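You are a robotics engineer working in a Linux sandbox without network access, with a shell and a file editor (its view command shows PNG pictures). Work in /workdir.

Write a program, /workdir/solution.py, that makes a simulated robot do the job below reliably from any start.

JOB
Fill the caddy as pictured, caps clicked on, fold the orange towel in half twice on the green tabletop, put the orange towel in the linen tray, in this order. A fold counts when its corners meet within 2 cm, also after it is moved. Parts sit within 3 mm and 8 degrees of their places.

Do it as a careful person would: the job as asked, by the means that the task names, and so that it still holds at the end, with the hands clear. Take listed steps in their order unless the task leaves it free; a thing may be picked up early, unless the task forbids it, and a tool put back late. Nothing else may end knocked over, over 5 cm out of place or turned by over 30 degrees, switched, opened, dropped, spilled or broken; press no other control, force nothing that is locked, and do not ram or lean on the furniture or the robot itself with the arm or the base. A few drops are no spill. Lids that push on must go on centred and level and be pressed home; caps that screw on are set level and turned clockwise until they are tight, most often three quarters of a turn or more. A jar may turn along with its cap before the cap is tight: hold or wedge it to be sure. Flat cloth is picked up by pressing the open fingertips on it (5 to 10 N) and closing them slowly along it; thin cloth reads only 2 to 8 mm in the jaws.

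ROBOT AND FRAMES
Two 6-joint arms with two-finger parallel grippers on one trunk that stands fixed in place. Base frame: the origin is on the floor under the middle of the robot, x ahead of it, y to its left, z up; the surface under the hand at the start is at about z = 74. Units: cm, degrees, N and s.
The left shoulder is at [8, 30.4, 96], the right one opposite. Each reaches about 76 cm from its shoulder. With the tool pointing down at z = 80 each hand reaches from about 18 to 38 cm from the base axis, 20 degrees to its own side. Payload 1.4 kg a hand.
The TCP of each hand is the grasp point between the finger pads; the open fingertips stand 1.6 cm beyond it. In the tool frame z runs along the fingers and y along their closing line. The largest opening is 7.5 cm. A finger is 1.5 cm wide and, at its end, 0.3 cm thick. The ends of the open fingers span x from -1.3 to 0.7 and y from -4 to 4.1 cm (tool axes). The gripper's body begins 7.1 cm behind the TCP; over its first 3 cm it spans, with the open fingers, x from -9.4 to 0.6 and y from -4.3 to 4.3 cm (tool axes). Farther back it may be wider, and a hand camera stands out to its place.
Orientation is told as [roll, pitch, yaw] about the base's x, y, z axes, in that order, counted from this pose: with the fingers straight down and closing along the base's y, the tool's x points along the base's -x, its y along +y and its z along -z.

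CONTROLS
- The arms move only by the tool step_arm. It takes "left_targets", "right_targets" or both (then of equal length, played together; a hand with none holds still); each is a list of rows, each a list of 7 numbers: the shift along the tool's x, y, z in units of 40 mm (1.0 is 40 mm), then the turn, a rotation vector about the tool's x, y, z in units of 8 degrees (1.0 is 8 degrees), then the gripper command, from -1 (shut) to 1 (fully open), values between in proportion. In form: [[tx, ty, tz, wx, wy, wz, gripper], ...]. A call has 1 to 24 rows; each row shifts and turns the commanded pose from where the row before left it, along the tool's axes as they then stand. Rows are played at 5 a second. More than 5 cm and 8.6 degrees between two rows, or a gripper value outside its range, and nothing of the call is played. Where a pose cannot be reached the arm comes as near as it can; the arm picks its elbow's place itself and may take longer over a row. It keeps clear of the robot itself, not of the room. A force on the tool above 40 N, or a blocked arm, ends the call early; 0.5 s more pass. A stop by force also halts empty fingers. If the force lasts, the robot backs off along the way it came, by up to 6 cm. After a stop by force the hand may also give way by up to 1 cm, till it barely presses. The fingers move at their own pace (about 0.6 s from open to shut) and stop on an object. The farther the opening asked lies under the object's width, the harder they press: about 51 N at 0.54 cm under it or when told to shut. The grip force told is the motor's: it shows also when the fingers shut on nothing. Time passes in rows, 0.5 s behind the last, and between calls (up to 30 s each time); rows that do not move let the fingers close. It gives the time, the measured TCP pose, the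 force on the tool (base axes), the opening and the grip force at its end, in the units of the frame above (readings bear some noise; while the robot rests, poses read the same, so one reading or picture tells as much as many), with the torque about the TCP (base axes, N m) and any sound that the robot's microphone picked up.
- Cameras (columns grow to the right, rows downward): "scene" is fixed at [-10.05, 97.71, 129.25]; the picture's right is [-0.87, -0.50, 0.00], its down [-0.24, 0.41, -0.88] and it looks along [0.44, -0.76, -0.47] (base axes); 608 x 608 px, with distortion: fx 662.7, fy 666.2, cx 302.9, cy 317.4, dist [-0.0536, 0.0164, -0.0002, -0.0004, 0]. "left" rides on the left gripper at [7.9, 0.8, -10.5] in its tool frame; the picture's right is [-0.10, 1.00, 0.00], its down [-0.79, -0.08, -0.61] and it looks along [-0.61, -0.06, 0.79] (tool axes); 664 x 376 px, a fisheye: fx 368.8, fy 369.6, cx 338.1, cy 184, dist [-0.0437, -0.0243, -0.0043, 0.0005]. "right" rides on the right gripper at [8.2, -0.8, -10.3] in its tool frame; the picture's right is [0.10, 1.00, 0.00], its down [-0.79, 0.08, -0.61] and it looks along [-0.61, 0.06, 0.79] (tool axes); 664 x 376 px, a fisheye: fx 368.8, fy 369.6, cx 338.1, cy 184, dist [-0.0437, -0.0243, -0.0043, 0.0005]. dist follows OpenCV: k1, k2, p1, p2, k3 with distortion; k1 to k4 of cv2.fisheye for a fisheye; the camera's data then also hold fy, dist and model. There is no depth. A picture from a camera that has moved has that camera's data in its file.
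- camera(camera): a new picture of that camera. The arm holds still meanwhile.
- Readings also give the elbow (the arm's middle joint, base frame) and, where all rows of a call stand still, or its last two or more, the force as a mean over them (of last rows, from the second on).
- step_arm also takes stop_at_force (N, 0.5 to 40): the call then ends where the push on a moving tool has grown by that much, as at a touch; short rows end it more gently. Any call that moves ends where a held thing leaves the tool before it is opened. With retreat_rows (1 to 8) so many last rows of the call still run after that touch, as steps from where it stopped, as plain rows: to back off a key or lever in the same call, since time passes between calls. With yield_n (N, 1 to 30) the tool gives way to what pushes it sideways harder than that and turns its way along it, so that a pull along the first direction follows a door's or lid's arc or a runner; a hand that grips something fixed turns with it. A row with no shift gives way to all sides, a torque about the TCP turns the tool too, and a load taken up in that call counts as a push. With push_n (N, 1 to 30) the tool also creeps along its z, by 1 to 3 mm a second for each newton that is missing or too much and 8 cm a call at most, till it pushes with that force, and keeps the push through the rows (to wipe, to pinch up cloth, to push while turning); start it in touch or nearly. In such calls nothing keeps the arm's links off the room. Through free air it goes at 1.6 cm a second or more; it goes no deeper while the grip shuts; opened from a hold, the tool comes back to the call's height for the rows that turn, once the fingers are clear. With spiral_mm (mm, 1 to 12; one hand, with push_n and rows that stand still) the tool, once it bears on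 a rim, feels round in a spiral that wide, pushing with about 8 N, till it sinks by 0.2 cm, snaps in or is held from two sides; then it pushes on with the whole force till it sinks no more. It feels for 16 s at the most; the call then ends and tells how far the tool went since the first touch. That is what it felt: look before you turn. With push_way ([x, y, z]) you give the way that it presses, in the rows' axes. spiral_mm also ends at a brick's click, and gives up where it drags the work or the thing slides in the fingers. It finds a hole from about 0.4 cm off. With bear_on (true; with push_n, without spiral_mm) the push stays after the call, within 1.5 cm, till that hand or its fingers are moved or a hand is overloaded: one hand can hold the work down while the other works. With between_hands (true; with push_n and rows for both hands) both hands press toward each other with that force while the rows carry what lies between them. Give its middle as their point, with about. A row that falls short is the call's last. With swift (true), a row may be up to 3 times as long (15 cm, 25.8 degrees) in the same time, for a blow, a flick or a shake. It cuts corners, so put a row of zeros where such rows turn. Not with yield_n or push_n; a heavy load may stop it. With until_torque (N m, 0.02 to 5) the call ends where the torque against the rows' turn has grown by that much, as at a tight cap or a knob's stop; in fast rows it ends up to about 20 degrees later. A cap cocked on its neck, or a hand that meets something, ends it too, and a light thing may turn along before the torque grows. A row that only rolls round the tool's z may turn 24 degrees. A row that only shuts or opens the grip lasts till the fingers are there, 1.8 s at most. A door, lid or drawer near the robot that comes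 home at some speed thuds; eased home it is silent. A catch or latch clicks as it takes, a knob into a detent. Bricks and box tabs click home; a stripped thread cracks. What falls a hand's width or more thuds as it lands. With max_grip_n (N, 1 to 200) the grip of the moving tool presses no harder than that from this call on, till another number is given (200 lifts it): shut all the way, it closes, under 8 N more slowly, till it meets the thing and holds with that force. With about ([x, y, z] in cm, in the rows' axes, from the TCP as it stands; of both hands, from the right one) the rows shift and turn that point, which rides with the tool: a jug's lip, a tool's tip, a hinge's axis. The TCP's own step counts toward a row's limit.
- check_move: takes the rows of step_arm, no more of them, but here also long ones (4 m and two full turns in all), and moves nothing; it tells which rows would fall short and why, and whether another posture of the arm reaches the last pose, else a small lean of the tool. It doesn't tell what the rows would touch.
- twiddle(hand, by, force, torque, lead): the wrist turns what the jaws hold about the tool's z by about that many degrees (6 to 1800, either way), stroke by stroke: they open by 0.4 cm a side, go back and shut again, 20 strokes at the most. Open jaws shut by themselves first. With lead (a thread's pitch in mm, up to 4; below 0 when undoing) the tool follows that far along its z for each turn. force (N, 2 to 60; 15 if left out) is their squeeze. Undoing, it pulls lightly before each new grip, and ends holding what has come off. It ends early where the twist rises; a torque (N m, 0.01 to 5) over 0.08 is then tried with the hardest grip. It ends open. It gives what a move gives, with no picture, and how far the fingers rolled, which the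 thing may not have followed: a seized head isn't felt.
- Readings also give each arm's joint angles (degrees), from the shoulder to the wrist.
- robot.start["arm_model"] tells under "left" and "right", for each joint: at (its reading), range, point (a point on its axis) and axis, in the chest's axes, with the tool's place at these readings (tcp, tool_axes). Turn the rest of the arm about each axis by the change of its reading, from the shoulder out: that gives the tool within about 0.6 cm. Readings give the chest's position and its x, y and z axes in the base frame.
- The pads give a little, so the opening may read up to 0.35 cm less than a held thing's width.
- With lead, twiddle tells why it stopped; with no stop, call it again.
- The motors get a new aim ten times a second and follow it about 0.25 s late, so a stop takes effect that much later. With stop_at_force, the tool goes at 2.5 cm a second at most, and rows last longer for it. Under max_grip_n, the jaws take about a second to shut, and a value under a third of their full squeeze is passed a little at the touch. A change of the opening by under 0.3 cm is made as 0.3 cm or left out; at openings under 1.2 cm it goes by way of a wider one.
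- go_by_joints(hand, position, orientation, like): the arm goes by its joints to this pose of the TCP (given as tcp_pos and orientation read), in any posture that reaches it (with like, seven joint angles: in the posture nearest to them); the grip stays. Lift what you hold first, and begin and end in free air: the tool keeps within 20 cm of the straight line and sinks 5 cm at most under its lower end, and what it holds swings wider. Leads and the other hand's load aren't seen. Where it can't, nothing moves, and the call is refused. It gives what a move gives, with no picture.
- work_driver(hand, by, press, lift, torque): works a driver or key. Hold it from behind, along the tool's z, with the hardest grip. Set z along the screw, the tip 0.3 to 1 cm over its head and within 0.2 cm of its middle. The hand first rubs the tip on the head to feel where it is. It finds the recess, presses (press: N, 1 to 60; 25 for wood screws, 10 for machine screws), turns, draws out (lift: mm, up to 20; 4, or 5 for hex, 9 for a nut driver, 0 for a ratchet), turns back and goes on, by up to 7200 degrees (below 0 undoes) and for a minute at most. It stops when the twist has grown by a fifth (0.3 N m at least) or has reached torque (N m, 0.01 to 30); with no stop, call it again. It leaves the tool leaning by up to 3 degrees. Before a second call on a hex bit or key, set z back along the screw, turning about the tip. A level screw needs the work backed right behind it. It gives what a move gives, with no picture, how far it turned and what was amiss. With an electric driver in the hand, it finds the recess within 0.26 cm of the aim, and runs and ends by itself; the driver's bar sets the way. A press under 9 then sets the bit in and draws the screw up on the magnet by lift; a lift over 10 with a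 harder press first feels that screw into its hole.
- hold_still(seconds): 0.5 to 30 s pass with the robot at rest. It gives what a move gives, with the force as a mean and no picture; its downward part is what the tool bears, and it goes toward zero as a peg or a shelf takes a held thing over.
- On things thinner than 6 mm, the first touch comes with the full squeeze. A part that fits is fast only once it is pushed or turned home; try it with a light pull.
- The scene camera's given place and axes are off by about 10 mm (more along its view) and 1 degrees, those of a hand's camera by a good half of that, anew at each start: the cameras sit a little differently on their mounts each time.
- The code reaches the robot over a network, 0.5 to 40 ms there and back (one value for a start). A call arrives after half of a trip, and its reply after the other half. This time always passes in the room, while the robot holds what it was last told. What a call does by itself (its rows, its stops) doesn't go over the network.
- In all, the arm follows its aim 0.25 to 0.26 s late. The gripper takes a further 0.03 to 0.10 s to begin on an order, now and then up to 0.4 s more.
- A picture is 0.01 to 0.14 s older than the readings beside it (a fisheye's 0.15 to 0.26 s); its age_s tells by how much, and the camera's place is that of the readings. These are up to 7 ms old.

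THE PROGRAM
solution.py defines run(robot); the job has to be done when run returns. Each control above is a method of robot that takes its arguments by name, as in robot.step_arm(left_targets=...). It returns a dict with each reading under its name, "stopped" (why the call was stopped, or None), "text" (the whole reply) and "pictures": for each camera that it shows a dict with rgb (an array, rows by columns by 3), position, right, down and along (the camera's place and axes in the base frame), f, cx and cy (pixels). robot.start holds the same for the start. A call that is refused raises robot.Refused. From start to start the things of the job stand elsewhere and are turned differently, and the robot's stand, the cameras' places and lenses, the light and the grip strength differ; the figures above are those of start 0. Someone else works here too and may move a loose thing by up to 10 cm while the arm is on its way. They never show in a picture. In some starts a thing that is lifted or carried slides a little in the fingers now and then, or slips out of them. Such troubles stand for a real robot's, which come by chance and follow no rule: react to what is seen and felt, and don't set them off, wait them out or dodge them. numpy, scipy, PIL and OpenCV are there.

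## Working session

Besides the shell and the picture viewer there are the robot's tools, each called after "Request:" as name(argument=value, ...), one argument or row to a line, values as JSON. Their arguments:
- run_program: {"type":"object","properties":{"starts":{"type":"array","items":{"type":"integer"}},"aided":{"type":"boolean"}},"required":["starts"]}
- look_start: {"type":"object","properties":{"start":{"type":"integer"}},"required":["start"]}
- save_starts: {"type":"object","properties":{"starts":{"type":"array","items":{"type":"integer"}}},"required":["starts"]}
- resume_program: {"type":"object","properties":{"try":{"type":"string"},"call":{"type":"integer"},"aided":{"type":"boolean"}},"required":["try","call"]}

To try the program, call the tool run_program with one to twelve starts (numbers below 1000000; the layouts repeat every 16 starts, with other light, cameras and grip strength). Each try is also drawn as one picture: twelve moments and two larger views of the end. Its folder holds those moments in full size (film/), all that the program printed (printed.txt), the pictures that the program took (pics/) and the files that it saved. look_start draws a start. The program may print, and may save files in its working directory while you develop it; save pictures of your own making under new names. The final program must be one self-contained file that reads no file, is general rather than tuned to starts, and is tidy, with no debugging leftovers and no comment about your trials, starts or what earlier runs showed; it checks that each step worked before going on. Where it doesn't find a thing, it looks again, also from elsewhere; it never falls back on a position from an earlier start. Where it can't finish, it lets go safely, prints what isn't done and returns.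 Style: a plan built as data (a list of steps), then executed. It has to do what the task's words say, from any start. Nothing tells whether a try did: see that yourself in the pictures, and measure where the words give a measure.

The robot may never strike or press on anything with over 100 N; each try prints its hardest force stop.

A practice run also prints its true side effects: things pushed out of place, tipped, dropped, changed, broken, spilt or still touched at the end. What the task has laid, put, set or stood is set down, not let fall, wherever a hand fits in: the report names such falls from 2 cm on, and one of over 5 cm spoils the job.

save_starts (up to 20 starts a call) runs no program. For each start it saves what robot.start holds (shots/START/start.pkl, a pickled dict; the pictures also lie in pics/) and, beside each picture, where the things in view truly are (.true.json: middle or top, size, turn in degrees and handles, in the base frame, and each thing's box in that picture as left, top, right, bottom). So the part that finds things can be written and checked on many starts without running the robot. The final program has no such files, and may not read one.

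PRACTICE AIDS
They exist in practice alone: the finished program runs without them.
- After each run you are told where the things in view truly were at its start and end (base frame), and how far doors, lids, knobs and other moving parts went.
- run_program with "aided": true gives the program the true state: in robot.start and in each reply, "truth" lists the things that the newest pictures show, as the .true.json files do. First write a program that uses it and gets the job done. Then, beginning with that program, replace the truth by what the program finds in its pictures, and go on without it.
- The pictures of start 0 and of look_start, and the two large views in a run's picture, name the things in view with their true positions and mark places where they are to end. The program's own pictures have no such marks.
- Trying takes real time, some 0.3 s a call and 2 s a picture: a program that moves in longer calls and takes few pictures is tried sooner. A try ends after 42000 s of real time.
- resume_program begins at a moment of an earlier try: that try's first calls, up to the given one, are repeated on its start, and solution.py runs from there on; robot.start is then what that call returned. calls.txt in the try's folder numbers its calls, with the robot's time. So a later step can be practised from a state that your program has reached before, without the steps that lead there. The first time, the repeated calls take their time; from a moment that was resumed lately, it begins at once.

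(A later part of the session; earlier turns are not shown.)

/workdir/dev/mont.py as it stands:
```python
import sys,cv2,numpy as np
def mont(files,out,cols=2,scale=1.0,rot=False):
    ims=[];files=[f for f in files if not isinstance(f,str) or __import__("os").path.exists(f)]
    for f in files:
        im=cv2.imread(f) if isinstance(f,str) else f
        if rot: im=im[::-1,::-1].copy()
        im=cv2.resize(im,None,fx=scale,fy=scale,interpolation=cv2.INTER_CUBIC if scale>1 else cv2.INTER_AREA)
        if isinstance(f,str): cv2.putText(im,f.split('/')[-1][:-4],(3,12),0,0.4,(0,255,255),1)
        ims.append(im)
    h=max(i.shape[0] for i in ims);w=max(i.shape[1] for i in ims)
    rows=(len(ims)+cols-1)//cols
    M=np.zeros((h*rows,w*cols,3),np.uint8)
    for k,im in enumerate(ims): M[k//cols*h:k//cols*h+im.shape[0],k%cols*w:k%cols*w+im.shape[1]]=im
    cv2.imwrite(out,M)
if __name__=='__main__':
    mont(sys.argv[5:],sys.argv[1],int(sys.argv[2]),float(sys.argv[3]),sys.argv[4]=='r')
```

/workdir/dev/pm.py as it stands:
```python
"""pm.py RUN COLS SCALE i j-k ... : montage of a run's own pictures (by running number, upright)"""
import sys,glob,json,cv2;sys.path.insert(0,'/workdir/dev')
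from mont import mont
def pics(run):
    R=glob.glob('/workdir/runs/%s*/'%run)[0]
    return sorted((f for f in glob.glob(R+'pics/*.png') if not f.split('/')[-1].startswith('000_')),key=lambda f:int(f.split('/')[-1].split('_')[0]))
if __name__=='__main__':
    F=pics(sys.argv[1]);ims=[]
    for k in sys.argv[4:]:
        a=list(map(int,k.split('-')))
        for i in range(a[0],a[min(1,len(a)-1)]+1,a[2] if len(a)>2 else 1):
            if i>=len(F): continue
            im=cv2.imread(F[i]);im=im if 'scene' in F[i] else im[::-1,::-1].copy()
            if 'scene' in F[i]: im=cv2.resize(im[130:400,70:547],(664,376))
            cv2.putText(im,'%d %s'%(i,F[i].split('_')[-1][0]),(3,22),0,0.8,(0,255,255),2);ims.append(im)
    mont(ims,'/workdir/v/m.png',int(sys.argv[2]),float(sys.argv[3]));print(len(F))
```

```bash
cd /workdir && cat src/30_vision.py src/50_reach.py
```

```text
# ---------------------------------------------------------------- pictures

OTHER, TABLE, BLUE, GREEN, PINK, ORANGE, YELLOW, WOOD, PALE, GREY, DARK, UNSEEN = range(12)


class View:
    """A picture with its lens, its pose in the base frame and a colour label for each pixel."""

    def __init__(self, picture):
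        self.rgb = np.asarray(picture["rgb"], np.float32)
        self.height, self.width = self.rgb.shape[:2]
        self.focal = vec(picture["f"], picture["fy"])
        self.centre = vec(picture["cx"], picture["cy"])
        self.dist = np.array(picture["dist"], float)
        self.fisheye = picture["model"] == "fisheye"
        self.pose = camera_pose(picture)
        self.labels = self.label_colours()

    def label_colours(self):
        """Colours are judged against the tabletop's, which takes out exposure and colour cast."""
        level = np.log(cv2.GaussianBlur(self.rgb, (0, 0), 0.7) + 8)
        red, blue, bright = level[..., 0] - level[..., 1], level[..., 2] - level[..., 1], level.max(axis=2)
        table = (red < -0.07) & (red > -0.45) & (blue < -0.03) & (blue > -0.45) & (bright > 4.2)
        usual = (-0.16, -0.21, 5.0)
        if table.sum() > 4000:
            usual = [np.median(channel[table]) for channel in (red, blue, bright)]
        red, blue, bright = red - usual[0], blue - usual[1], bright - usual[2]
        shade = np.minimum(bright, 0)
        labels = np.full(red.shape, OTHER, np.uint8)
        neutral = (red > 0.08) & (red < 0.42) & (blue > -0.16) & (blue < 0.42)
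        labels[neutral] = GREY
        labels[neutral & (bright > -0.3)] = PALE
        labels[(bright < -0.55) & (red > -0.05) & (red < 0.5) & (blue > -0.25)] = DARK
        labels[(red < 0.085) & (blue < 0.13) & (blue > -0.6)] = TABLE
        labels[(red > 0.15) & (blue < -0.2)] = WOOD
        labels[(bright < -1.05) | ((bright < -0.7) & (red > 0.085))] = DARK
        labels[(red > 0.1) & (red < 0.62) & (blue < -0.6 + 0.3 * shade)] = YELLOW
        labels[(red > 0.56 - 0.15 * shade) & (blue < 0.08)] = ORANGE
        labels[(red > 0.42 - 0.1 * shade) & (blue > 0.13)] = PINK
        labels[(red < 0.1) & (blue - 0.25 * red > 0.42)] = BLUE
        labels[(red < -0.1) & (blue < -0.1) & (red + blue < -0.42 + 0.65 * shade)] = GREEN
        self.creamy, self.ruddy = bright - 3 * blue, red
        return labels

    def copy(self):
        twin = copy.copy(self)
        twin.labels = self.labels.copy()
        return twin

    @property
    def eye(self):
        return self.pose[:3, 3]

    def project(self, points):
        """Pixels of base-frame points; those behind or far beside the camera land outside the picture."""
        local = (np.asarray(points, float) - self.eye) @ self.pose[:3, :3]
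        radius = np.maximum(np.hypot(local[..., 0], local[..., 1]), 1e-9)
        angle = np.arctan2(radius, local[..., 2])
        k = self.dist
        if self.fisheye:
            a = angle * angle
            spread = np.where(angle < 1.15, angle * (1 + a * (k[0] + a * (k[1] + a * (k[2] + a * k[3])))), 2 * angle)
        else:
            a = np.tan(np.minimum(angle, 1.0)) ** 2
            spread = np.sqrt(a) * (1 + a * (k[0] + a * k[1]))
        return self.centre + self.focal * local[..., :2] * (spread / radius)[..., None]

    def rays(self, pixels):
        flat = (np.asarray(pixels, float) - self.centre) / self.focal
        spread = np.maximum(np.linalg.norm(flat, axis=-1), 1e-9)
        k, guess = self.dist, spread
        for _ in range(12):
            a = guess * guess
            grown = 1 + a * (k[0] + a * (k[1] + (a * (k[2] + a * k[3]) if self.fisheye else 0)))
            guess = np.minimum(spread / grown, 1.25)
        angle = guess if self.fisheye else np.arctan(guess)
        local = np.concatenate([flat * (np.sin(angle) / spread)[..., None], np.cos(angle)[..., None]], axis=-1)
        return local @ self.pose[:3, :3].T

    def on_level(self, pixels, z):
        rays = self.rays(pixels)
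        return self.eye + rays * ((z - self.eye[2]) / np.minimum(rays[..., 2], -1e-3))[..., None]

    def inside(self, pixels, border=0):
        u, v = pixels[..., 0], pixels[..., 1]
        within_lens = np.linalg.norm((pixels - self.centre) / self.focal, axis=-1) < 0.93
        return (u >= border) & (v >= border) & (u <= self.width - 1 - border) & (v <= self.height - 1 - border) & within_lens

    def labels_at(self, pixels):
        u = np.clip(np.rint(pixels[..., 0]), 0, self.width - 1).astype(int)
        v = np.clip(np.rint(pixels[..., 1]), 0, self.height - 1).astype(int)
        return np.where(self.inside(pixels), self.labels[v, u], UNSEEN)

    def cover(self, shape, T, grow=0):
        """The pixels that a shape takes up."""
        mask = np.zeros((self.height, self.width), np.uint8)
        for piece in shape:
            pixels = self.project(apply(T, piece.points))
            if self.inside(pixels, -30).any():
                cv2.fillConvexPoly(mask, cv2.convexHull(np.rint(pixels).astype(np.int32)), 1)
        kernel = np.ones((2 * abs(grow) + 1,) * 2, np.uint8)
        return (cv2.dilate if grow > 0 else cv2.erode)(mask, kernel) > 0

    def facing(self, solids):
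        """The pixels whose rays meet large solids that stand in the base frame."""
        grid = np.stack(np.meshgrid(np.arange(2, self.width, 4), np.arange(2, self.height, 4)), axis=-1)
        met = np.any([np.isfinite(solid.entry(self.eye, self.rays(grid).reshape(-1, 3))) for solid in solids], axis=0)
        return cv2.resize(met.reshape(grid.shape[:2]).astype(np.uint8), (self.width, self.height)) > 0

    def showing(self, colours, labels=None):
        return (colours >> (self.labels if labels is None else labels).astype(int)) & 1 > 0

    def sample(self, image, pixels):
        pixels = pixels.astype(np.float32)
        return cv2.remap(image, pixels[..., 0], pixels[..., 1], cv2.INTER_LINEAR, borderMode=cv2.BORDER_REPLICATE)

    def find_edges(self, pixels, normals, colours, reach, against_dark):
        """Along each normal, how far off the nearest place lies where the wanted colour ends (nan: none)."""
        offsets = np.arange(-reach - 4, reach + 4.01, 0.5)
        lines = pixels[:, None] + offsets[None, :, None] * normals[:, None]
        labels = self.labels_at(lines)
        own = self.showing(colours[:, None], labels).astype(int)
        unknown = (labels == UNSEEN) | ((labels == DARK) & (own == 0) & (not against_dark))
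        middle = np.arange(8, len(offsets) - 8)
        before = sum(own[:, middle - k] for k in (0, 1, 3, 5))
        after = sum(own[:, middle + k] | unknown[:, middle + k] for k in (3, 5, 7))
        ends = (before == 4) & (own[:, middle + 1] == 0) & (after == 0)
        nearest = middle[np.argmin(np.where(ends, np.abs(offsets[middle]), 1e3), axis=1)]
        window = np.arange(-6, 7)
        profile = self.sample(self.rgb, lines)[np.arange(len(pixels))[:, None], nearest[:, None] + window]
        change = profile[:, -2:].mean(axis=1) - profile[:, :2].mean(axis=1)
        slope = np.einsum("nkc,nc->nk", profile[:, 2:] - profile[:, :-2], unit(change))
        weight = np.maximum(slope - 0.4 * slope.max(axis=1, keepdims=True), 0)
        found = offsets[nearest] + 0.5 * (weight @ window[1:-1]) / np.maximum(weight.sum(axis=1), 1e-6)
        found[~ends.any(axis=1) | (np.linalg.norm(change, axis=1) < 12)] = np.nan
        return found, ~unknown[:, len(offsets) // 2 + np.arange(-6, 7, 3)].any(axis=1)


# ---------------------------------------------------------------- shapes and their outlines

class Piece:
    """A convex solid whose outline shows in the given colours."""

    def __init__(self, corners, colours, spacing=0.3, is_round=False):
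        self.corners, self.is_round = np.asarray(corners, float), is_round
        self.low, self.high = self.corners.min(axis=0), self.corners.max(axis=0)
        self.colours = sum(1 << colour for colour in colours)
        hull = ConvexHull(self.corners)
        self.planes = np.unique(hull.equations.round(6), axis=0)
        self.middle = self.corners.mean(axis=0)
        self.radius = np.linalg.norm(self.corners - self.middle, axis=1).max()
        rows = []
        for face, (triangle, neighbours) in enumerate(zip(hull.simplices, hull.neighbors)):
            for k, other in enumerate(neighbours):
                first, second = hull.equations[face, :3], hull.equations[other, :3]
                if other > face and first @ second < 0.9999:
                    a, b = self.corners[np.delete(triangle, k)]
                    count = max(1, round(norm(b - a) / spacing))
                    rows += [(a + (b - a) * (i + 0.5) / count, unit(b - a), first, second) for i in range(count)]
        self.points, self.tangents, self.first, self.second = np.array(rows).transpose(1, 0, 2)

    def painted(self, *colours):
        piece = copy.copy(self)
        piece.colours = sum(1 << colour for colour in colours)
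        return piece

    def moved(self, shift):
        piece = copy.copy(self)
        for name in ("corners", "points", "middle", "low", "high"):
            setattr(piece, name, getattr(self, name) + shift)
        piece.planes = np.column_stack([self.planes[:, :3], self.planes[:, 3] - self.planes[:, :3] @ shift])
        return piece

    def entry(self, eye, rays):
        """Distance at which each ray enters the solid (inf: it misses), in the solid's frame."""
        gap = -(self.planes[:, :3] @ eye + self.planes[:, 3])
        rate = rays @ self.planes[:, :3].T
        reach = gap / np.where(np.abs(rate) < 1e-9, 1e-9, rate)
        enter = np.where(rate < 0, reach, -np.inf).max(axis=1)
        leave = np.where(rate >= 0, reach, np.inf).min(axis=1)
        return np.where((enter < leave) & (leave > 0), enter, np.inf)

    def gap(self, points):
        """Distance of points from the upright column that holds the solid (below 0: inside)."""
        aside, half = np.abs(points - (self.low + self.high) / 2)[:, :2], (self.high - self.low)[:2] / 2
        over = np.linalg.norm(aside, axis=1, keepdims=True) - half[0] if self.is_round else aside - half
        over = np.column_stack([over, points[:, 2] - self.high[2]])
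        return np.linalg.norm(np.maximum(over, 0), axis=1) + np.minimum(over.max(axis=1), 0)


def turned(profile, colours, at=(0, 0), sides=36):
    """A solid of revolution from (radius, height) pairs."""
    angles = np.arange(sides) * 2 * np.pi / sides
    corners = [(at[0] + r * math.cos(a), at[1] + r * math.sin(a), z) for r, z in profile for a in angles]
    return Piece(corners, colours, is_round=True)


def block(size, low, colours, at=(0, 0), rounding=0.0, spacing=0.3):
    signs = np.array([(x, y, z) for x in (-1, 1) for y in (-1, 1) for z in (-1, 1)], float)
    bulge = unit(np.array([(x, y, z) for x in range(3) for y in range(3) for z in range(3) if max(x, y, z) == 2], float))
    corners = (np.array(size) / 2 - rounding + rounding * (bulge if rounding else bulge[:1]))[None] * signs[:, None]
    return Piece(corners.reshape(-1, 3) + (at[0], at[1], low + size[2] / 2), colours, spacing)


def outline(view, shape, T, others=(), whole=False):
    """The visible outline of a shape at pose T: points, their pixels, outward normals and colours."""
    eye = apply(inverse(T), view.eye)
    solids = [(piece, T) for piece in shape] + [(piece, place) for pieces, place in others for piece in pieces]
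    found = []
    for piece in shape:
        if not piece.colours:
            continue
        sight = piece.points - eye
        rim = (np.einsum("ij,ij->i", piece.first, sight) < 0) != (np.einsum("ij,ij->i", piece.second, sight) < 0)
        out = unit(np.cross(piece.tangents[rim], sight[rim]))
        out *= np.sign(np.einsum("ij,ij->i", out, (piece.first + piece.second)[rim]))[:, None]
        points, out, along = apply(T, piece.points[rim]), out @ T[:3, :3].T, piece.tangents[rim] @ T[:3, :3].T
        depth = np.linalg.norm(points - view.eye, axis=1)
        rays = unit(points + out * (2.0 * depth / view.focal[0])[:, None] - view.eye)
        clear = np.ones(len(points), bool)
        for solid, place in solids:
            to_middle = apply(place, solid.middle) - view.eye
            near = np.linalg.norm(np.cross(rays, to_middle), axis=1) < solid.radius
            if solid is not piece and near.any():
                hit = solid.entry(apply(inverse(place), view.eye), rays[near] @ place[:3, :3])
                clear[near] &= np.isinf(hit) if solid.colours & piece.colours or not solid.colours else hit > depth[near] - 0.4
        found.append((points[clear], out[clear], along[clear], np.full(clear.sum(), piece.colours)))
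    points, out, along, colours = (np.concatenate(column) for column in zip(*found))
    pixels = view.project(points)
    normals = unit(view.project(points + 0.01 * along) - pixels)[:, ::-1] * (1, -1)
    normals *= np.sign(np.einsum("ij,ij->i", normals, view.project(points + 0.01 * out) - pixels))[:, None]
    shown = view.inside(pixels, 3) | whole
    return points[shown], pixels[shown], normals[shown], colours[shown]


class Fit:
    """A shape's pose as a picture shows it, with how much of the outline bears it out."""

    def __init__(self, T, information=None, matched=0, share=0.0):
        self.pose, self.matched, self.share = T, matched, share
        self.information = np.zeros((6, 6)) if information is None else information

    def good(self, matched=20, share=0.55):
        return self.matched >= matched and self.share >= share


def stiffness(shift, turn):
    """The weight of a prior from its spreads: cm along, and degrees about, the base's axes."""
    return np.diag(1 / np.r_[np.broadcast_to(shift, 3), np.radians(np.broadcast_to(turn, 3))] ** 2)


def fit_outline(view, shape, start, prior, others=(), reach=12, against_dark=False, centre=None):
    """Move a shape from its start pose until its outline lies on the picture's colour edges."""
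    T, centre = start, start if centre is None else centre
    fit = Fit(start)
    for span in [reach, reach] + [s for s in (24, 12, 6, 6) if s < reach] + [3, 3]:
        points, pixels, normals, colours = outline(view, shape, T, others)
        if len(points) < 6:
            return Fit(start)
        off, visible = view.find_edges(pixels, normals, colours, span, against_dark)
        seen = np.isfinite(off)
        if seen.sum() < 6:
            return Fit(start)
        points, pixels, normals, off = points[seen], pixels[seen], normals[seen], off[seen]
        rate = np.stack([np.einsum("ij,ij->i", view.project(points + 0.01 * axis) - pixels, normals) for axis in np.eye(3)], 1) / 0.01
        J = np.hstack([rate, np.cross(points - T[:3, 3], rate)])
        step, pull = np.zeros(6), prior @ difference(centre, T)
        for width in (span / 2, span / 3, span / 5, span / 5):
            weight = 1 / (1 + ((off - J @ step) / width) ** 2) ** 2 / max(width, 0.8) ** 2
            information = J.T @ (J * weight[:, None])
            step = np.linalg.solve(information + prior, J.T @ (weight * off) + pull)
        T = nudged(T, step)
        matched = int((np.abs(off - J @ step) < 1.3).sum())
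        fit = Fit(T, information, matched, matched / max(matched, visible.sum(), 1))
    return fit


def on_table(x, y, yaw=0.0):
    return pose((x, y, TABLE_Z), turn_z(yaw))


def search(view, shape, centre, reach, yaws, slack=0.3):
    """Places on the table, as x, y and yaw, where the picture shows a shape's outline, best first."""
    axis = np.arange(-reach, reach + 0.01, 1.3 * slack)
    grid = np.stack(np.meshgrid(axis + centre[0], axis + centre[1], [TABLE_Z]), axis=-1).reshape(-1, 3)
    key = shape[-1]
    away = cv2.distanceTransform((~view.showing(key.colours)).astype(np.uint8), cv2.DIST_L2, 3)
    pixels, scales = view.project(grid + key.middle), view.focal[0] / np.linalg.norm(grid - view.eye, axis=1)
    near = view.sample(away, pixels.reshape(len(axis), -1, 2)).ravel() < 0.35 * key.radius * scales
    seeds = near & view.inside(pixels) & (scales > 5)
    grid, scales = grid[seeds], scales[seeds]
    cells = np.unique(grid[:, :2] // 6, axis=0, return_inverse=True)[1].ravel()
    found = []
    for cell in np.unique(cells):
        places, scale = grid[cells == cell], scales[cells == cell].mean()
        middle = places.mean(axis=0)
        for yaw in yaws:
            points, _, normals, colours = outline(view, shape, pose(middle, turn_z(yaw)), whole=True)
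            some = slice(None, None, 1 + len(points) // 48)
            pixels = view.project(points[some] + (places - middle)[:, None])
            inner, outer = (view.labels_at(pixels + sign * max(slack * scale, 2.0) * normals[some]) for sign in (-1, 1))
            seen = (inner != UNSEEN) & (outer != UNSEEN)
            borne = seen & view.showing(colours[some], inner) & ~view.showing(colours[some], outer)
            scores = borne.sum(axis=1) / np.maximum(seen.sum(axis=1), 0.7 * seen.shape[1] + 1e-6)
            found.append((scores.max(), vec(*places[scores.argmax(), :2], yaw)))
    best = []
    for score, spot in sorted(found, key=lambda entry: -entry[0]):
        if score > 0.42 and all(norm((spot - other)[:2]) > 1.5 for other in best):
            best.append(spot)
    return best[:4]
# ---------------------------------------------------------------- room for the hand

CRUISE = 90.0


@functools.lru_cache(maxsize=32)
def finger_points(opening):
    points = []
    for z in np.arange(1.65, -6.5, -0.8):
        back = np.interp(-z, (-1.65, 0.62, 2.9, 4.9, 5.6), (-0.75, -2.55, -4.7, -7.7, -9.6))
        thickness = np.interp(-z, (-1.65, 0.62, 3.0, 6.0), (0.3, 0.7, 1.6, 2.4))
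        for x in np.linspace(back, 0.55, 2 + int(0.55 - back)):
            outer = opening / 2 + np.interp(x, (back, 0.55), (0.3 + 0.25 * thickness, thickness))
            points += [(x, side * y, z) for side in (1, -1) for y in (opening / 2, outer)]
    return np.array(points)


def clearance(scene, T, opening, between=()):
    """How near the hand at T comes to anything but the table. The fingers may touch what is between them."""
    body = apply(T, HAND_BODY)
    points = np.vstack([body, apply(T, finger_points(round(opening, 1)))])
    gaps = [from_trunk(points) - 0.5, body[:, 2].min() - TABLE_Z - 0.8]
    if scene.caddy.found:
        local = apply(inverse(scene.caddy.pose()), points)
        gaps.append(np.maximum(0.8 * (7.5 + 0.73 * local[:, 2] - local[:, 0]), -34 - local[:, 1]).min())
    for thing in scene.things.values():
        if thing.found and not isinstance(thing.holder, Arm):
            local = apply(inverse(thing.pose()), body if thing in between else points)
            local = local[np.linalg.norm(local, axis=1) < 18]
            low = 2.1 if thing is scene.caddy else 0.0
            gaps += [piece.gap(local).min() for piece in thing.shape if len(local) and piece.high[2] > low]
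    return min(gaps)


def bulk(arm, q):
    """Balls that make up an arm at these joint angles: their middles and radii."""
    T, joints, _ = arm.kin.chain(q)
    hand = apply(T, np.vstack([HAND_BODY, finger_points(5.0)[::4]]))
    links = np.vstack([np.linspace(joints[i], joints[i + 1], count) for i, count in ((2, 9), (3, 3), (4, 3))])
    return np.vstack([hand, links]), np.r_[np.zeros(len(hand)), np.full(len(links), 4.5)]


def apart(arm, T, other, q=None):
    """How far an arm with its hand at T keeps from the other arm."""
    joints = arm.joints_for(T)
    if joints is None:
        return -math.inf
    (mine, sizes), (theirs, their_sizes) = bulk(arm, joints), bulk(other, other.here if q is None else q)
    return (cdist(mine, theirs) - sizes[:, None] - their_sizes).min()


def facing(arm, point):
    """The hand's most natural yaw at a point."""
    return float(np.clip(0.6 * bearing(point - arm.kin.points[0]), -45, 45))


def in_line_of_sight(scene, eye, point):
    """Whether neither the robot nor a tall thing stands between an eye and a point."""
    rays = unit(point + np.array([(0, 0, 0), (0, 0, TABLE_Z - point[2])]) - eye)
    solids = [(piece, np.eye(4)) for piece in FURNITURE]
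    solids += [(piece, thing.pose()) for thing in scene.things.values() if thing.found and thing.height > 5
               and not isinstance(thing.holder, Arm) and norm((thing.pose()[:3, 3] - point)[:2]) > 2 for piece in thing.shape[:3]]
    return all(piece.entry(apply(inverse(T), eye), rays @ T[:3, :3]).min() > norm(point - eye) for piece, T in solids)


def vantage(scene, arm, point, height, pitch=-5.0, yaw=None):
    """A free pose, with the TCP at a height, from which the hand's camera has a point well in view."""
    yaw = facing(arm, point) if yaw is None else yaw
    choices = itertools.product((0, 15, -15, 30, -30, 50, -50, 75, -75, 100, -100), (0, 10, -10, -20, 20), (25, 18, 32), (0, 4))
    hidden = []
    for turn, lean, angle, rise in sorted(choices, key=lambda c: abs(c[0]) + 1.5 * abs(c[1]) + 2 * abs(c[2] - 25) + 6 * c[3]):
        R = tool_axes(0, pitch + lean, yaw + turn)
        eye, ray = R @ arm.mount[:3, 3], R @ vec(-math.sin(math.radians(angle)), 0, math.cos(math.radians(angle)))
        if ray[2] < -0.3:
            T = pose(point - eye - ray * (point[2] - eye[2] - height - rise) / ray[2], R)
            clear = in_line_of_sight(scene, T[:3, 3] + eye, point)
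            if (clear or not hidden) and clearance(scene, T, WIDEST) > 1.5 and arm.reaches(T):
                if clear:
                    return T
                hidden.append(T)
    if not hidden:
        raise Trouble(f"the {arm.name} hand finds no place to look at {point.round()} from")
    return hidden[0]


# A grip: the height of the point taken on the thing, that point in the tool's frame, the jaws' width for each
# turn of the hand against the thing (None: any turn), the squeeze, the room beside the fingers, the best pitch,
# and the steepest pitch at which a thing held by its ends goes in well.
Grip = namedtuple("Grip", "height point widths force room pitch steepest", defaults=(90,))

# A hold: the hand's poses in the frames of the thing and of its seat, and the jaws' width on it and before.
Hold = namedtuple("Hold", "pick place width opening gaps cost")


def comfort(gap):
    return float(np.interp(gap, (-1, 0, 0.5, 1.5), (-6, -2, -0.4, 0)))


def choose_hold(scene, arm, thing, grip, base, seat, ways_in, shunned=()):
    """How to take a thing and seat it upright, with the most room for the hand at both ends and the fingers off the towel.

    ways_in are the poses, in the seat's frame, that the thing passes on its way there. A thing may square up
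    to jaws that are rolled against it, so its seat has to be within reach without the roll as well.
    """
    thin, lying, off_towel = thing.name == "coin", thing.pose(), scene.off_towel()
    between = (thing, thing.holder, None if base is scene.caddy else base)

    def best(at, turn, roll, pitch, opening, tried=()):
        ranked, upright = [], bearing(at[:3, 0])
        for yaw in range(-120, 121, 10) if turn is None else [wrap(upright + turn)]:
            R = tool_axes(roll, pitch, yaw)
            T = pose(apply(at, (0, 0, grip.height)) - R @ grip.point, R)
            gap = clearance(scene, T, opening, between)
            repeats = sum(math.degrees(norm(rotvec(R @ other.T))) < 14 for other in tried)
            hidden = at is lying and not in_line_of_sight(scene, apply(T, arm.mount[:3, 3]) + 3 * UP, at[:3, 3] + UP)
            snag = max(0.0, 3 - off_towel(apply(T, finger_points(round(opening, 1))[:40])).min()) if at is lying else 0.0
            cost = abs(wrap(yaw - facing(arm, at[:3, 3]))) / 150 + 0.8 * repeats + 0.5 * (hidden + snag) - comfort(gap)
            ranked.append((cost, gap, T))
        for cost, gap, T in sorted(ranked, key=lambda entry: entry[0]):
            passed = [shifted(T, 5 * UP)] if at is lying else [at @ way @ inverse(at) @ T for way in ways_in]
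            if gap > -0.6 and arm.reaches(T, *passed, margin=3.0):
                least = min(gap, clearance(scene, passed[-1], opening, between))
                return cost + comfort(gap) - comfort(least), least, inverse(at) @ T
        return math.inf, None, None

    def cheapest(entries):
        return min(entries, key=lambda entry: entry[0])

    def taken(turns, width, roll, pitches):
        entries = []
        for room, turn, pitch in itertools.product((grip.room, 0.55 * grip.room), turns, pitches):
            opening = min(WIDEST, width + 2 * room)
            cost, gap, T = best(lying, turn, roll, pitch, opening, shunned)
            entries.append((cost + 0.6 * (grip.room - room) + abs(pitch - grip.pitch) / 120, gap, T, opening))
        return cheapest(entries)

    options, pitches = [], range(30, -51, -5)
    any_way = taken((0, 180), grip.widths[0], 0, pitches) if thin else None
    for (turn, width), pitch in itertools.product(grip.widths.items(), pitches):
        turns = [None] if turn is None else [turn, turn + 180]
        level = {way: best(seat, way, 0, pitch, width + 0.5) for way in turns}
        for roll in (0, 3, -3, 6, -6) if thin else (0, 8, -8) if turn else (0,):
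            cost, gap, place = cheapest(best(seat, way, roll, pitch, width + 0.5) if roll and level[way][0] < math.inf
                                        else level[way] for way in turns)
            if place is not None:
                pick = any_way or taken(turns, width, roll, [pitch])
                cost += pick[0] + abs(pitch - grip.pitch) / 120 + abs(roll) / (12 if thin else 30)
                cost += 0.3 if turn else 2.0 * (pitch > grip.steepest)
                options.append((cost, Hold(pick[2], place, width, pick[3], (pick[1], gap), cost)))
    cost, hold = min(options, key=lambda entry: entry[0], default=(math.inf, None))
    return hold if cost < math.inf else None


def free_spots(scene, thing):
    """Places on the table that are easy to reach, the clearest first."""
    others = np.array([other.pose()[:3, 3] for other in scene.things.values() if other.found and other is not thing])
    others = np.vstack([others, apply(scene.caddy.pose(), lattice((-6, 6), (-11, 11), (0, 0), 4))])
    spots = lattice((30, 42), (10, 50), (TABLE_Z, TABLE_Z), 2.0)
    room = np.linalg.norm((spots[:, None] - others)[..., :2], axis=2).min(axis=1)
    worth = np.minimum(room, 11) - 0.1 * np.linalg.norm(spots - thing.pose()[:3, 3], axis=1)
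    return [spots[i] for i in np.argsort(-worth) if scene.may_lie_at(spots[i] + (-3, 3, 0))]
```

```bash
cd /workdir && cat src/10_geometry.py src/20_arm.py src/90_plan.py
```

```text
import copy
import functools
import itertools
import math
from collections import namedtuple

import cv2
import numpy as np
from scipy import ndimage
from scipy.optimize import lsq_linear
from scipy.spatial import ConvexHull
from scipy.spatial.distance import cdist
from scipy.spatial.transform import Rotation

TABLE_Z = 74.0
UP = np.array([0.0, 0.0, 1.0])
HANDS = ("left", "right")
TOOL_DOWN = np.diag([-1.0, 1.0, -1.0])


class Trouble(Exception):
    """A step did not work out."""


class Stopped(Trouble):
    """The robot ended a move early."""


class Undone(Trouble):
    """The work that a step builds on has to be done again."""


# ---------------------------------------------------------------- geometry

def vec(*values):
    return np.array(values, float)


def unit(v):
    return v / np.maximum(np.linalg.norm(v, axis=-1, keepdims=True), 1e-9)


def norm(v):
    return float(np.linalg.norm(v))


def cross(a, b):
    return a[..., [1, 2, 0]] * b[..., [2, 0, 1]] - a[..., [2, 0, 1]] * b[..., [1, 2, 0]]


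def squared(R):
    return Rotation.from_matrix(R).as_matrix()


def rot(rotvec):
    return cv2.Rodrigues(np.asarray(rotvec, float))[0]


def rotvec(R):
    return Rotation.from_matrix(R).as_rotvec()


def wrap(angle, period=360.0):
    return (angle + period / 2) % period - period / 2


def bearing(v):
    return math.degrees(math.atan2(v[1], v[0]))


def heading(degrees):
    return vec(math.cos(math.radians(degrees)), math.sin(math.radians(degrees)), 0.0)


def turn_z(degrees):
    return rot(UP * math.radians(degrees))


def tool_axes(roll=0.0, pitch=0.0, yaw=0.0):
    return Rotation.from_euler("xyz", [roll, pitch, yaw], degrees=True).as_matrix() @ TOOL_DOWN


def tool_angles(R):
    return Rotation.from_matrix(R @ TOOL_DOWN.T).as_euler("xyz", degrees=True)


def pose(position=(0, 0, 0), R=None):
    T = np.eye(4)
    T[:3, 3] = position
    if R is not None:
        T[:3, :3] = R
    return T


def inverse(T):
    return pose(-T[:3, :3].T @ T[:3, 3], T[:3, :3].T)


def apply(T, points):
    return np.asarray(points, float) @ T[:3, :3].T + T[:3, 3]


def shifted(T, shift):
    return pose(T[:3, 3] + shift, T[:3, :3])


def nudged(T, step):
    """T after a shift and a turn about its origin, both in the outer frame."""
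    return pose(T[:3, 3] + step[:3], rot(step[3:]) @ T[:3, :3])


def difference(A, B):
    """The step that takes pose B to pose A."""
    return np.r_[A[:3, 3] - B[:3, 3], rotvec(A[:3, :3] @ B[:3, :3].T)]


def blend(A, B, share):
    return nudged(A, share * difference(B, A))


def steps_between(A, B, step):
    gap = difference(B, A)
    return max(1, math.ceil(norm(gap[:3]) / step), math.ceil(math.degrees(norm(gap[3:])) / min(6.5, 3 * step)))


def lattice(x, y, z, spacing=1.2):
    axes = [np.linspace(low, high, 1 + math.ceil((high - low) / spacing)) for low, high in (x, y, z)]
    return np.stack(np.meshgrid(*axes), axis=-1).reshape(-1, 3)


def camera_pose(picture):
    return pose(picture["position"], squared(np.array([picture["right"], picture["down"], picture["along"]]).T))


def tilt_of(T):
    return math.degrees(math.acos(np.clip(T[2, 2], -1, 1)))



# ---------------------------------------------------------------- arms

WIDEST = 7.5
PAD = vec(-0.12, 0.0, 0.9)
HAND_BODY = np.vstack([lattice((-10, 1), (-4.3, 4.3), (-6.8, -6.8)), lattice((-10, 1), (-4.3, 4.3), (-9, -9), 2.2),
                       lattice((-7, -1), (-2.9, 2.9), (-20, -11), 3), lattice((7.8, 10.6), (-2, 2), (-13, -10.2), 1.5),
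                       lattice((0, 8), (-1, 1), (-12.5, -12.5), 2), lattice((-8, 1), (-6.2, 6.2), (-7.1, -7.1), 3.1)])


def from_trunk(points):
    """How far points keep from the platform and the columns that the arms stand on."""
    x, y, z = points[:, 0], np.abs(points[:, 1]), points[:, 2]
    platform = np.linalg.norm(np.maximum([x - 15.5, y - 45, z - 85], 0), axis=0)
    column = np.maximum(np.hypot(x - 7, y - 30.4) - 5.2, z - 104)
    return min(platform.min(), column.min())


class Kinematics:
    """One arm's joints as the robot describes them."""

    JOINTS = [0, 1, 3, 4, 5, 6]
    STRAIGHTEST = 19.0

    def __init__(self, model, chest):
        self.zero = np.array(model["at"])[self.JOINTS]
        self.limits = np.array(model["range"], float)[self.JOINTS]
        self.limits[2, 0] = self.STRAIGHTEST
        self.points = np.array(model["point"])[self.JOINTS] + chest
        self.axes = unit(np.array(model["axis"])[self.JOINTS])
        self.tool = pose(np.array(model["tcp"]) + chest, squared(np.array(model["tool_axes"]).T))

    def chain(self, q):
        """The tool's pose, and each joint's point and axis."""
        R, t = np.eye(3), np.zeros(3)
        points, axes = np.empty((6, 3)), np.empty((6, 3))
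        for i in range(6):
            points[i], axes[i] = R @ self.points[i] + t, R @ self.axes[i]
            R = R @ rot(self.axes[i] * math.radians(q[i] - self.zero[i]))
            t = points[i] - R @ self.points[i]
        return pose(t, R) @ self.tool, points, axes

    def forward(self, q):
        return self.chain(q)[0]

    def levers(self, q, point):
        """How a point riding with the tool moves, in cm for each radian of each joint."""
        T, points, axes = self.chain(q)
        return cross(axes, apply(T, point) - points).T

    def weight_torques(self, q):
        """Roughly what the arm's own weight puts on each joint, in N m."""
        T, points, axes = self.chain(q)
        middles = np.array([points[0], (points[1] + points[2]) / 2, (points[2] + points[3]) / 2,
                            (points[3] + points[4]) / 2, points[5], apply(T, (-4, 0, -9))])
        weights = np.triu(np.tile(vec(0, 12, 10, 4.5, 4, 7), (6, 1)))
        arms = weights @ middles - weights.sum(axis=1, keepdims=True) * points
        return np.einsum("ij,ij->i", cross(arms, -UP), axes) / 100

    def solve(self, T, near, margin=0.0):
        """Joint angles for a tool pose, or None where it is out of reach."""
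        low, high = self.limits[:, 0] + margin, self.limits[:, 1] - margin
        low[2] += 2 * margin
        q = np.clip(np.array(near, float), low, high)
        for _ in range(30):
            now, points, axes = self.chain(q)
            miss = np.r_[T[:3, 3] - now[:3, 3], 20 * cv2.Rodrigues(T[:3, :3] @ now[:3, :3].T)[0].ravel()]
            if norm(miss) < 0.004:
                return q
            J = np.vstack([cross(axes, now[:3, 3] - points).T, 20 * axes.T])
            step = np.degrees(np.linalg.solve(J.T @ J + 0.3 * np.eye(6), J.T @ miss))
            moved = np.clip(q + step * min(1.0, 30 / np.abs(step).max()), low, high)
            if np.abs(moved - q).max() < 1e-3 + 0.05 * min(np.abs(step).max(), 30):
                break
            q = moved
        return None


class Arm:
    """An arm's readings and commands, and how its true pose differs from them.

    errors holds the camera's slip on its mount (6), the joints' offsets (6), their flex under
    weight (3) and further offsets that hold only near the present posture (6).
    """

    ERRORS = np.r_[np.zeros(12), 0.04, 0.06, 0.45, np.zeros(6)]
    SPREADS = vec(0.6, 0.5, 0.6, 0.6, 0.6, 0.6, 0.7, 1.2, 1.2, 2.2, 2.2, 2.2, 0.06, 0.1, 0.25,
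                  0.15, 0.15, 0.2, 0.4, 0.4, 0.4)
    SLACK = vec(0.14, 0.08, 0.05, 0, 0.03, 0)
    STIFFNESS = vec(80, 80, 80, 10.5, 10.5, 10.5)
    WORTH_TURNING = vec(0.5, 1.3, 0.9, 0.5, 0.12, 1.5)

    def __init__(self, name, start):
        self.name, self.side = name, 1 if name == "left" else -1
        self.kin = Kinematics(start["arm_model"][name], vec(*start["chest position"]))
        self.errors = self.ERRORS.copy()
        self.lag = np.outer([-1, 0, 1], [0.2, 0.8, 0.55, 0.45, 0.3, 0.35])
        self.read(start)
        self.mount = inverse(self.kin.forward(self.q)) @ camera_pose(start["pictures"][name])
        self.opening, self.travelled, self.adrift = WIDEST, 0.0, True
        self.restart(self.q)

    def restart(self, aim):
        self.aim, self.goal = aim.copy(), aim.copy()
        self.way, self.lead, self.push = np.zeros(6, int), np.zeros(6), np.zeros(3)

    def read(self, reply):
        coarse = np.array(reply[f"{self.name}_joint angles"])[Kinematics.JOINTS]
        told = pose(reply[f"{self.name}_tcp_pos"], tool_axes(*reply[f"{self.name}_orientation"]))
        fine = self.kin.solve(told, coarse, -5)
        self.q = coarse if fine is None else fine
        self.width, self.force = reply[f"{self.name}_width"], vec(*reply[f"{self.name}_force"])

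    def bend(self, q, errors):
        return errors[6:12] + errors[15:] + np.r_[0, errors[12:15], errors[14], 0] * self.kin.weight_torques(q)

    def pose_at(self, q, errors=None):
        return self.kin.forward(q + self.bend(q, self.errors if errors is None else errors))

    def pose(self, errors=None):
        """Where the tool truly is."""
        return self.pose_at(self.here, errors)

    @property
    def here(self):
        return self.q - self.SLACK * self.way

    def camera(self, errors=None):
        errors = self.errors if errors is None else errors
        return self.pose(errors) @ nudged(np.eye(4), np.r_[errors[:3], np.radians(errors[3:6])]) @ self.mount

    def joints_for(self, T, near=None, margin=0.0):
        """The readings at which the tool is truly at T, or None."""
        if near is None:
            turn = bearing(T[:3, 3] - self.kin.points[0])
            lean = math.atan2(T[:3, 2] @ heading(turn), -T[2, 2])
            yaw = bearing(-rot(lean * cross(UP, heading(turn))) @ T[:3, 0])
            near = vec(-self.side * turn, 20, 85, 70 - math.degrees(lean), 90, self.side * wrap(yaw - turn))
        true = self.kin.solve(T, near, -5)
        if true is None:
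            return None
        q = true - self.bend(true - self.bend(true, self.errors), self.errors)
        inside = (q >= self.kin.limits[:, 0] + margin).all() and (q <= self.kin.limits[:, 1] - margin).all()
        return q if inside and q[2] >= Kinematics.STRAIGHTEST + 4 * margin else None

    def reaches(self, *poses, margin=2.5):
        for T in poses:
            q = self.joints_for(T, margin=margin)
            if q is None or from_trunk(apply(self.kin.forward(q), HAND_BODY)) < 0.5:
                return False
        return True

    def along(self, poses, start=None):
        """Joint angles for a run of poses."""
        path = [self.here if start is None else start]
        for T in poses:
            path.append(self.joints_for(T, path[-1], -1.0))
            if path[-1] is None:
                raise Trouble(f"the {self.name} hand cannot reach {T[:3, 3].round(1)}")
        return path[1:]

    def line(self, T, step=3.0, start=None):
        """A straight path to T, from here or from the end of another path."""
        first = self.pose() if start is None else self.pose_at(start)
        count = steps_between(first, T, step)
        return self.along([blend(first, T, (i + 1) / count) for i in range(count)], start)

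    def swing(self, T, start=None):
        """A path to T on which all joints turn evenly."""
        start = self.here if start is None else start
        end = self.joints_for(T)
        if end is None:
            raise Trouble(f"the {self.name} hand cannot reach {T[:3, 3].round(1)}")
        count = max(steps_between(self.pose_at(start), T, 3.6), math.ceil(np.abs(end - start).max() / 9))
        return [start + (end - start) * (i + 1) / count for i in range(count)]

    def creep(self, T, point, step):
        """A short path that brings a point of the tool to its place at T.

        A joint that turns back jumps, so none does for a small gain: the tool leans a little instead.
        """
        start, goal = self.here, self.along([T])[0]
        need = goal - start
        held = (need * self.way < 0) & (np.abs(need) < self.WORTH_TURNING)
        low, high = np.where(held & (self.way > 0), -1e-4, -60.0), np.where(held & (self.way < 0), 1e-4, 60.0)
        _, _, axes = self.kin.chain(goal)
        J = np.vstack([self.kin.levers(goal, point) * [[1], [1], [0.6]], 3.0 * axes.T])
        change = lsq_linear(J, J @ need, (low, high)).x
        change[(change * self.way < 0) & (np.abs(change) < 0.12)] = 0
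        count = steps_between(self.pose(), T, step)
        return [start + change * (i + 1) / count for i in range(count)]

    def aims(self, path, push):
        """Where to aim the joints along a path: ahead by their friction, and by their spring for a push."""
        aims, before, aim = [], self.here, self.aim
        for q, pushing in zip(path, np.linspace(self.push, push, len(path) + 1)[1:]):
            moving = np.abs(q - before) > 0.025
            way = np.where(moving, np.sign(q - before), self.way).astype(int)
            self.lead = np.where(way == self.way, self.lead, self.lag[way + 1, range(6)])
            spring = np.degrees(pushing @ self.kin.levers(q, PAD) / 100 / self.STIFFNESS)
            wanted = q + self.SLACK * way + self.lead + spring
            aim = wanted if pushing.any() or self.push.any() else np.where(moving, wanted, aim)
            aims.append(np.clip(aim, self.kin.limits[:, 0] + 0.3, self.kin.limits[:, 1] - 0.3))
            self.way, self.push, self.goal, before = way, pushing, q, np.where(moving, q, before)
        return aims

    def astray(self):
        """Whether the tool stands far from where it was sent."""
        gap = difference(self.kin.forward(self.goal), self.kin.forward(self.q))
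        return norm(gap[:3]) > 4.0 or math.degrees(norm(gap[3:])) > 14

    def rows_needed(self, old, new):
        for parts in itertools.count(1):
            poses = [self.kin.forward(q) for q in np.linspace(old, new, parts + 1)]
            gaps = [difference(b, a) for a, b in zip(poses, poses[1:])]
            if all(norm(gap[:3]) < 4.6 and math.degrees(norm(gap[3:])) < 8.0 for gap in gaps):
                return parts

    def row(self, aim, opening):
        step = difference(inverse(self.kin.forward(self.aim)) @ self.kin.forward(aim), np.eye(4))
        self.aim, self.opening = aim, opening
        return np.r_[step[:3] / 4, np.degrees(step[3:]) / 8, np.clip(2 * opening / WIDEST - 1, -1, 1)].tolist()

    def learn_lag(self, moved):
        """Note how far each joint has stayed behind its aim."""
        seen, usual = self.aim - self.q, self.lag[self.way + 1, range(6)]
        self.lead = np.clip(seen, usual - 0.9, usual + 0.9)
        for joint in np.flatnonzero((np.abs(moved) > 1.5) & (self.way != 0)):
            self.lag[self.way[joint] + 1, joint] += 0.12 * (self.lead[joint] - usual[joint])


class Rig:
    """Moves the robot."""

    def __init__(self, robot):
        self.robot, self.heard, self.time = robot, "", 0.0
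        self.arms = self.left, self.right = [Arm(name, robot.start) for name in HANDS]

    def take(self, reply):
        self.heard += str(reply.get("heard") or "")
        self.time = reply.get("t", self.time)
        for arm in self.arms:
            before = arm.q
            arm.read(reply)
            arm.travelled += norm(arm.q - before)

    def settle(self, arm):
        """In free air, give an arm whose aim is unknown a known one again, about where it stands."""
        for shift in ((0, 0, 0), (0, 0, 2), (-3, 0, 0), (2, 0, -1)):
            T = shifted(arm.kin.forward(arm.q), shift)
            aim = arm.kin.solve(T, arm.q, 0.3)
            if aim is None or not arm.adrift:
                continue
            try:
                reply = self.robot.go_by_joints(hand=arm.name, position=T[:3, 3].tolist(),
                                                orientation=tool_angles(T[:3, :3]).tolist(),
                                                like=np.insert(aim, 2, 0.0).tolist())
            except self.robot.Refused:
                note("refused", __import__("sys").exc_info()[1])
                continue
            self.take(reply)
            arm.adrift = bool(reply["stopped"])
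            arm.restart(arm.q if arm.adrift else aim)

    def send(self, rows, **options):
        """Play each arm's rows. After an early stop the arms are aimed at where they stand."""
        count = len(next(iter(rows.values())))
        for first in range(0, count, 24):
            reply = self.robot.step_arm(**{f"{arm.name}_targets": rows[arm][first:first + 24] for arm in rows}, **options)
            self.take(reply)
            astray = "out of reach" in reply["text"] or (first + 24 >= count and any(arm.astray() for arm in rows))
            if astray:  #D
                note("ASTRAY", [line for line in reply["text"].splitlines() if "reach" in line], [arm.aim - arm.q for arm in rows])
            if reply["stopped"] or astray:
                for arm in rows:
                    arm.restart(arm.q)
                    arm.adrift = True
                raise Stopped(reply["stopped"] or "the arm did not follow")

    def play(self, paths, opening=None, push=(0, 0, 0), rest=0, **options):
        """Run the arms along their paths, while the jaws go to an opening and the push grows to a force."""
        count = max(len(path) for path in paths.values())
        began = {arm: arm.q for arm in paths}
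        plans = {}
        for arm, path in paths.items():
            aims = arm.aims(list(path) + [path[-1]] * (count - len(path)), vec(*push))
            openings = np.linspace(arm.opening, arm.opening if opening is None else opening, count + 1)[1:]
            plans[arm] = list(zip(aims, openings))
        rows = {arm: [] for arm in paths}
        for i in range(count + rest):
            steps = {arm: (arm.aim, *plan[min(i, count - 1)]) for arm, plan in plans.items()}
            parts = max(arm.rows_needed(old, aim) for arm, (old, aim, _) in steps.items())
            for arm, (old, aim, width) in steps.items():
                rows[arm] += [arm.row(old + (aim - old) * (k + 1) / parts, width) for k in range(parts)]
        self.send(rows, **options)
        for arm in paths:
            if not arm.push.any():
                arm.learn_lag(arm.q - began[arm])

    def move(self, arm, T, step=3.0, **options):
        self.play({arm: arm.line(T, step)}, **options)

    def set_jaws(self, arms, opening, rows=1, rest=1, **options):
        """Open or shut the jaws with the aims left as they are."""
        widths = {arm: [*np.linspace(arm.opening, opening, rows + 1)[1:], *[opening] * rest] for arm in arms}
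        try:
            self.send({arm: [arm.row(arm.aim, width) for width in widths[arm]] for arm in arms}, **options)
        except Stopped:
            if opening == 0 or any(abs(arm.width - opening) > 0.6 for arm in arms):
                raise

    def creep(self, arm, T, point=PAD, step=0.4, **options):
        self.play({arm: arm.creep(T, point, step)}, **options)

    def trim(self, arm, T, point=PAD, within=0.1, tries=2):
        """Work off what friction has left of the way to T."""
        for _ in range(tries):
            if norm((apply(T, point) - apply(arm.pose(), point)) * (1, 1, 0.4)) > within:
                self.creep(arm, T, point)

    def rise(self, arm, level):
        """Lift the hand to a level, straight up at first."""
        now = arm.pose()
        if now[2, 3] < level - 0.5:
            path = arm.line(self.raised(arm, now, min(level, now[2, 3] + 5)), 2.0)
            self.play({arm: path + arm.line(self.raised(arm, now, level), 3.0, path[-1])})
        self.settle(arm)

    def travel(self, arm, T, level=90.0, opening=None, rest=2):
        """Go to T with the TCP no lower than the level on the way across."""
        if arm.adrift:
            self.rise(arm, level)
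        now, path = arm.pose(), []
        if now[2, 3] < level - 0.5:
            path = arm.line(self.raised(arm, now, level))
        over = self.raised(arm, T, level)
        path += arm.swing(over, path[-1] if path else None)
        if over[2, 3] > T[2, 3]:
            path += arm.line(T, 2.5, path[-1])
        self.play({arm: path}, opening, rest=rest)

    @staticmethod
    def raised(arm, T, level):
        """A pose that the arm reaches straight above T, drawn in and leant if need be."""
        high = shifted(T, max(0.0, level - T[2, 3]) * UP)
        outward = unit((T[:3, 3] - arm.kin.points[0]) * (1, 1, 0))
        for lean in range(0, 40, 4):
            leant = nudged(high, np.r_[0, 0, 0, math.radians(lean) * cross(outward, UP)])
            if arm.reaches(leant, margin=2.0):
                return leant
        return high
# ---------------------------------------------------------------- the plan

# A step: its name, how it is done, how the hands are made safe when it fails, how often it may fail,
# the step that it builds on, and the step to go back to when the earlier work has come undone.
Step = namedtuple("Step", "name action recover tries needs restart", defaults=(2, None, None))

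# After so many seconds no step is tried more than twice.
PATIENCE = 6000


def plan(rig):
    scene = Scene(rig)
    filler, folder = Filler(rig, scene), Folder(rig, scene)
    return [
        Step("look over the table", filler.begin, filler.recover),
        *(Step(f"seat the {seat.thing}", functools.partial(filler.fill, seat), filler.recover) for seat in SEATS),
        Step("find the towel", folder.survey, folder.recover),
        Step("slide the tray aside", folder.make_room, folder.recover, 2, "find the towel"),
        Step("stand the coin holder aside", lambda: filler.make_room(folder.needed()), filler.recover, 2, "find the towel"),
        Step("spread the towel", folder.spread, folder.recover, 20, "find the towel"),
        Step("fold the towel once", folder.fold_lengthwise, folder.recover, 8, "spread the towel", "spread the towel"),
        Step("fold the towel again", folder.fold_across, folder.recover, 8, "fold the towel once", "spread the towel"),
        Step("see that its corners meet", folder.check_on_table, folder.recover, 8, "fold the towel again", "spread the towel"),
        Step("put the towel in the tray", folder.put_in_tray, folder.recover, 6, "fold the towel again", "slide the tray aside"),
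        Step("see that it lies folded", folder.check_in_tray, folder.recover, 6, "put the towel in the tray", "slide the tray aside"),
        Step("put the tray back", folder.put_back, folder.recover),
        Step("put the coin holder back", filler.put_back, filler.recover),
        Step("take the hands away", filler.finish, filler.recover),
    ]


def attempt(name, action):
    """Do something, and return what went wrong, if anything did."""
    try:
        action()
    except Exception as trouble:
        print(f"{name}: {trouble}")
        note(" < ".join(f"{f.name}:{f.lineno}" for f in __import__("traceback").extract_tb(trouble.__traceback__)[::-1]))
        return trouble
    return None


def execute(steps, rig):
    """Work through the steps. Returns the names of those that are not done."""
    names = [step.name for step in steps]
    done, failures, index = {None}, dict.fromkeys(names, 0), 0
    while index < len(steps):
        step, index = steps[index], index + 1
        if step.needs not in done:
            continue
        note("STEP", step.name)
        trouble = attempt(step.name, step.action)
        if trouble is None:
            done.add(step.name)
            continue
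        attempt("let go", step.recover)
        failures[step.name] += 1
        back = names.index(step.restart if isinstance(trouble, Undone) else step.name)
        done -= set(names[back:])
        if failures[step.name] < (step.tries if rig.time < PATIENCE else 2):
            index = back
    return [name for name in names if name not in done]


def run(robot):
    rig = Rig(robot)
    left_over = execute(plan(rig), rig)
    print("Not done: " + "; ".join(left_over) if left_over else "All done.")
```

```bash
cd /workdir && python3 dev/pm.py 096_start119 3 0.7 14-19; sed -n 35,56p runs/096_start119/calls.txt | cut -c1-200; cat runs/096_start119/printed.txt | head -20
```

```text
188
35 55.5 s camera
36 57.8 s step_arm
37 57.8 s camera
38 60.4 s step_arm
39 60.4 s camera
40 61.5 s step_arm
41 62.2 s step_arm
42 65.2 s step_arm
43 66.7 s step_arm
44 66.8 s camera
45 69.3 s step_arm
46 70.7 s step_arm
47 71.4 s go_by_joints
48 73.2 s step_arm
49 73.2 s camera
50 73.6 s camera
51 75.9 s step_arm
52 75.9 s camera
53 78.8 s step_arm
54 78.8 s camera
55 82.0 s step_arm
56 82.0 s camera
green bottle: stopped in row 6 (left hand): the held thing left the tool; the commanded pose is now the measured one
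seat the green bottle: the green bottle is not to be found
seat the green bottle: the green bottle is not to be found
seat the green cap: the green bottle is not in its place
seat the green cap: the green bottle is not in its place
soap: stopped in row 5 (left hand): the held thing left the tool; the commanded pose is now the measured one
coin: it has been moved
Not done: seat the green bottle; seat the green cap
```

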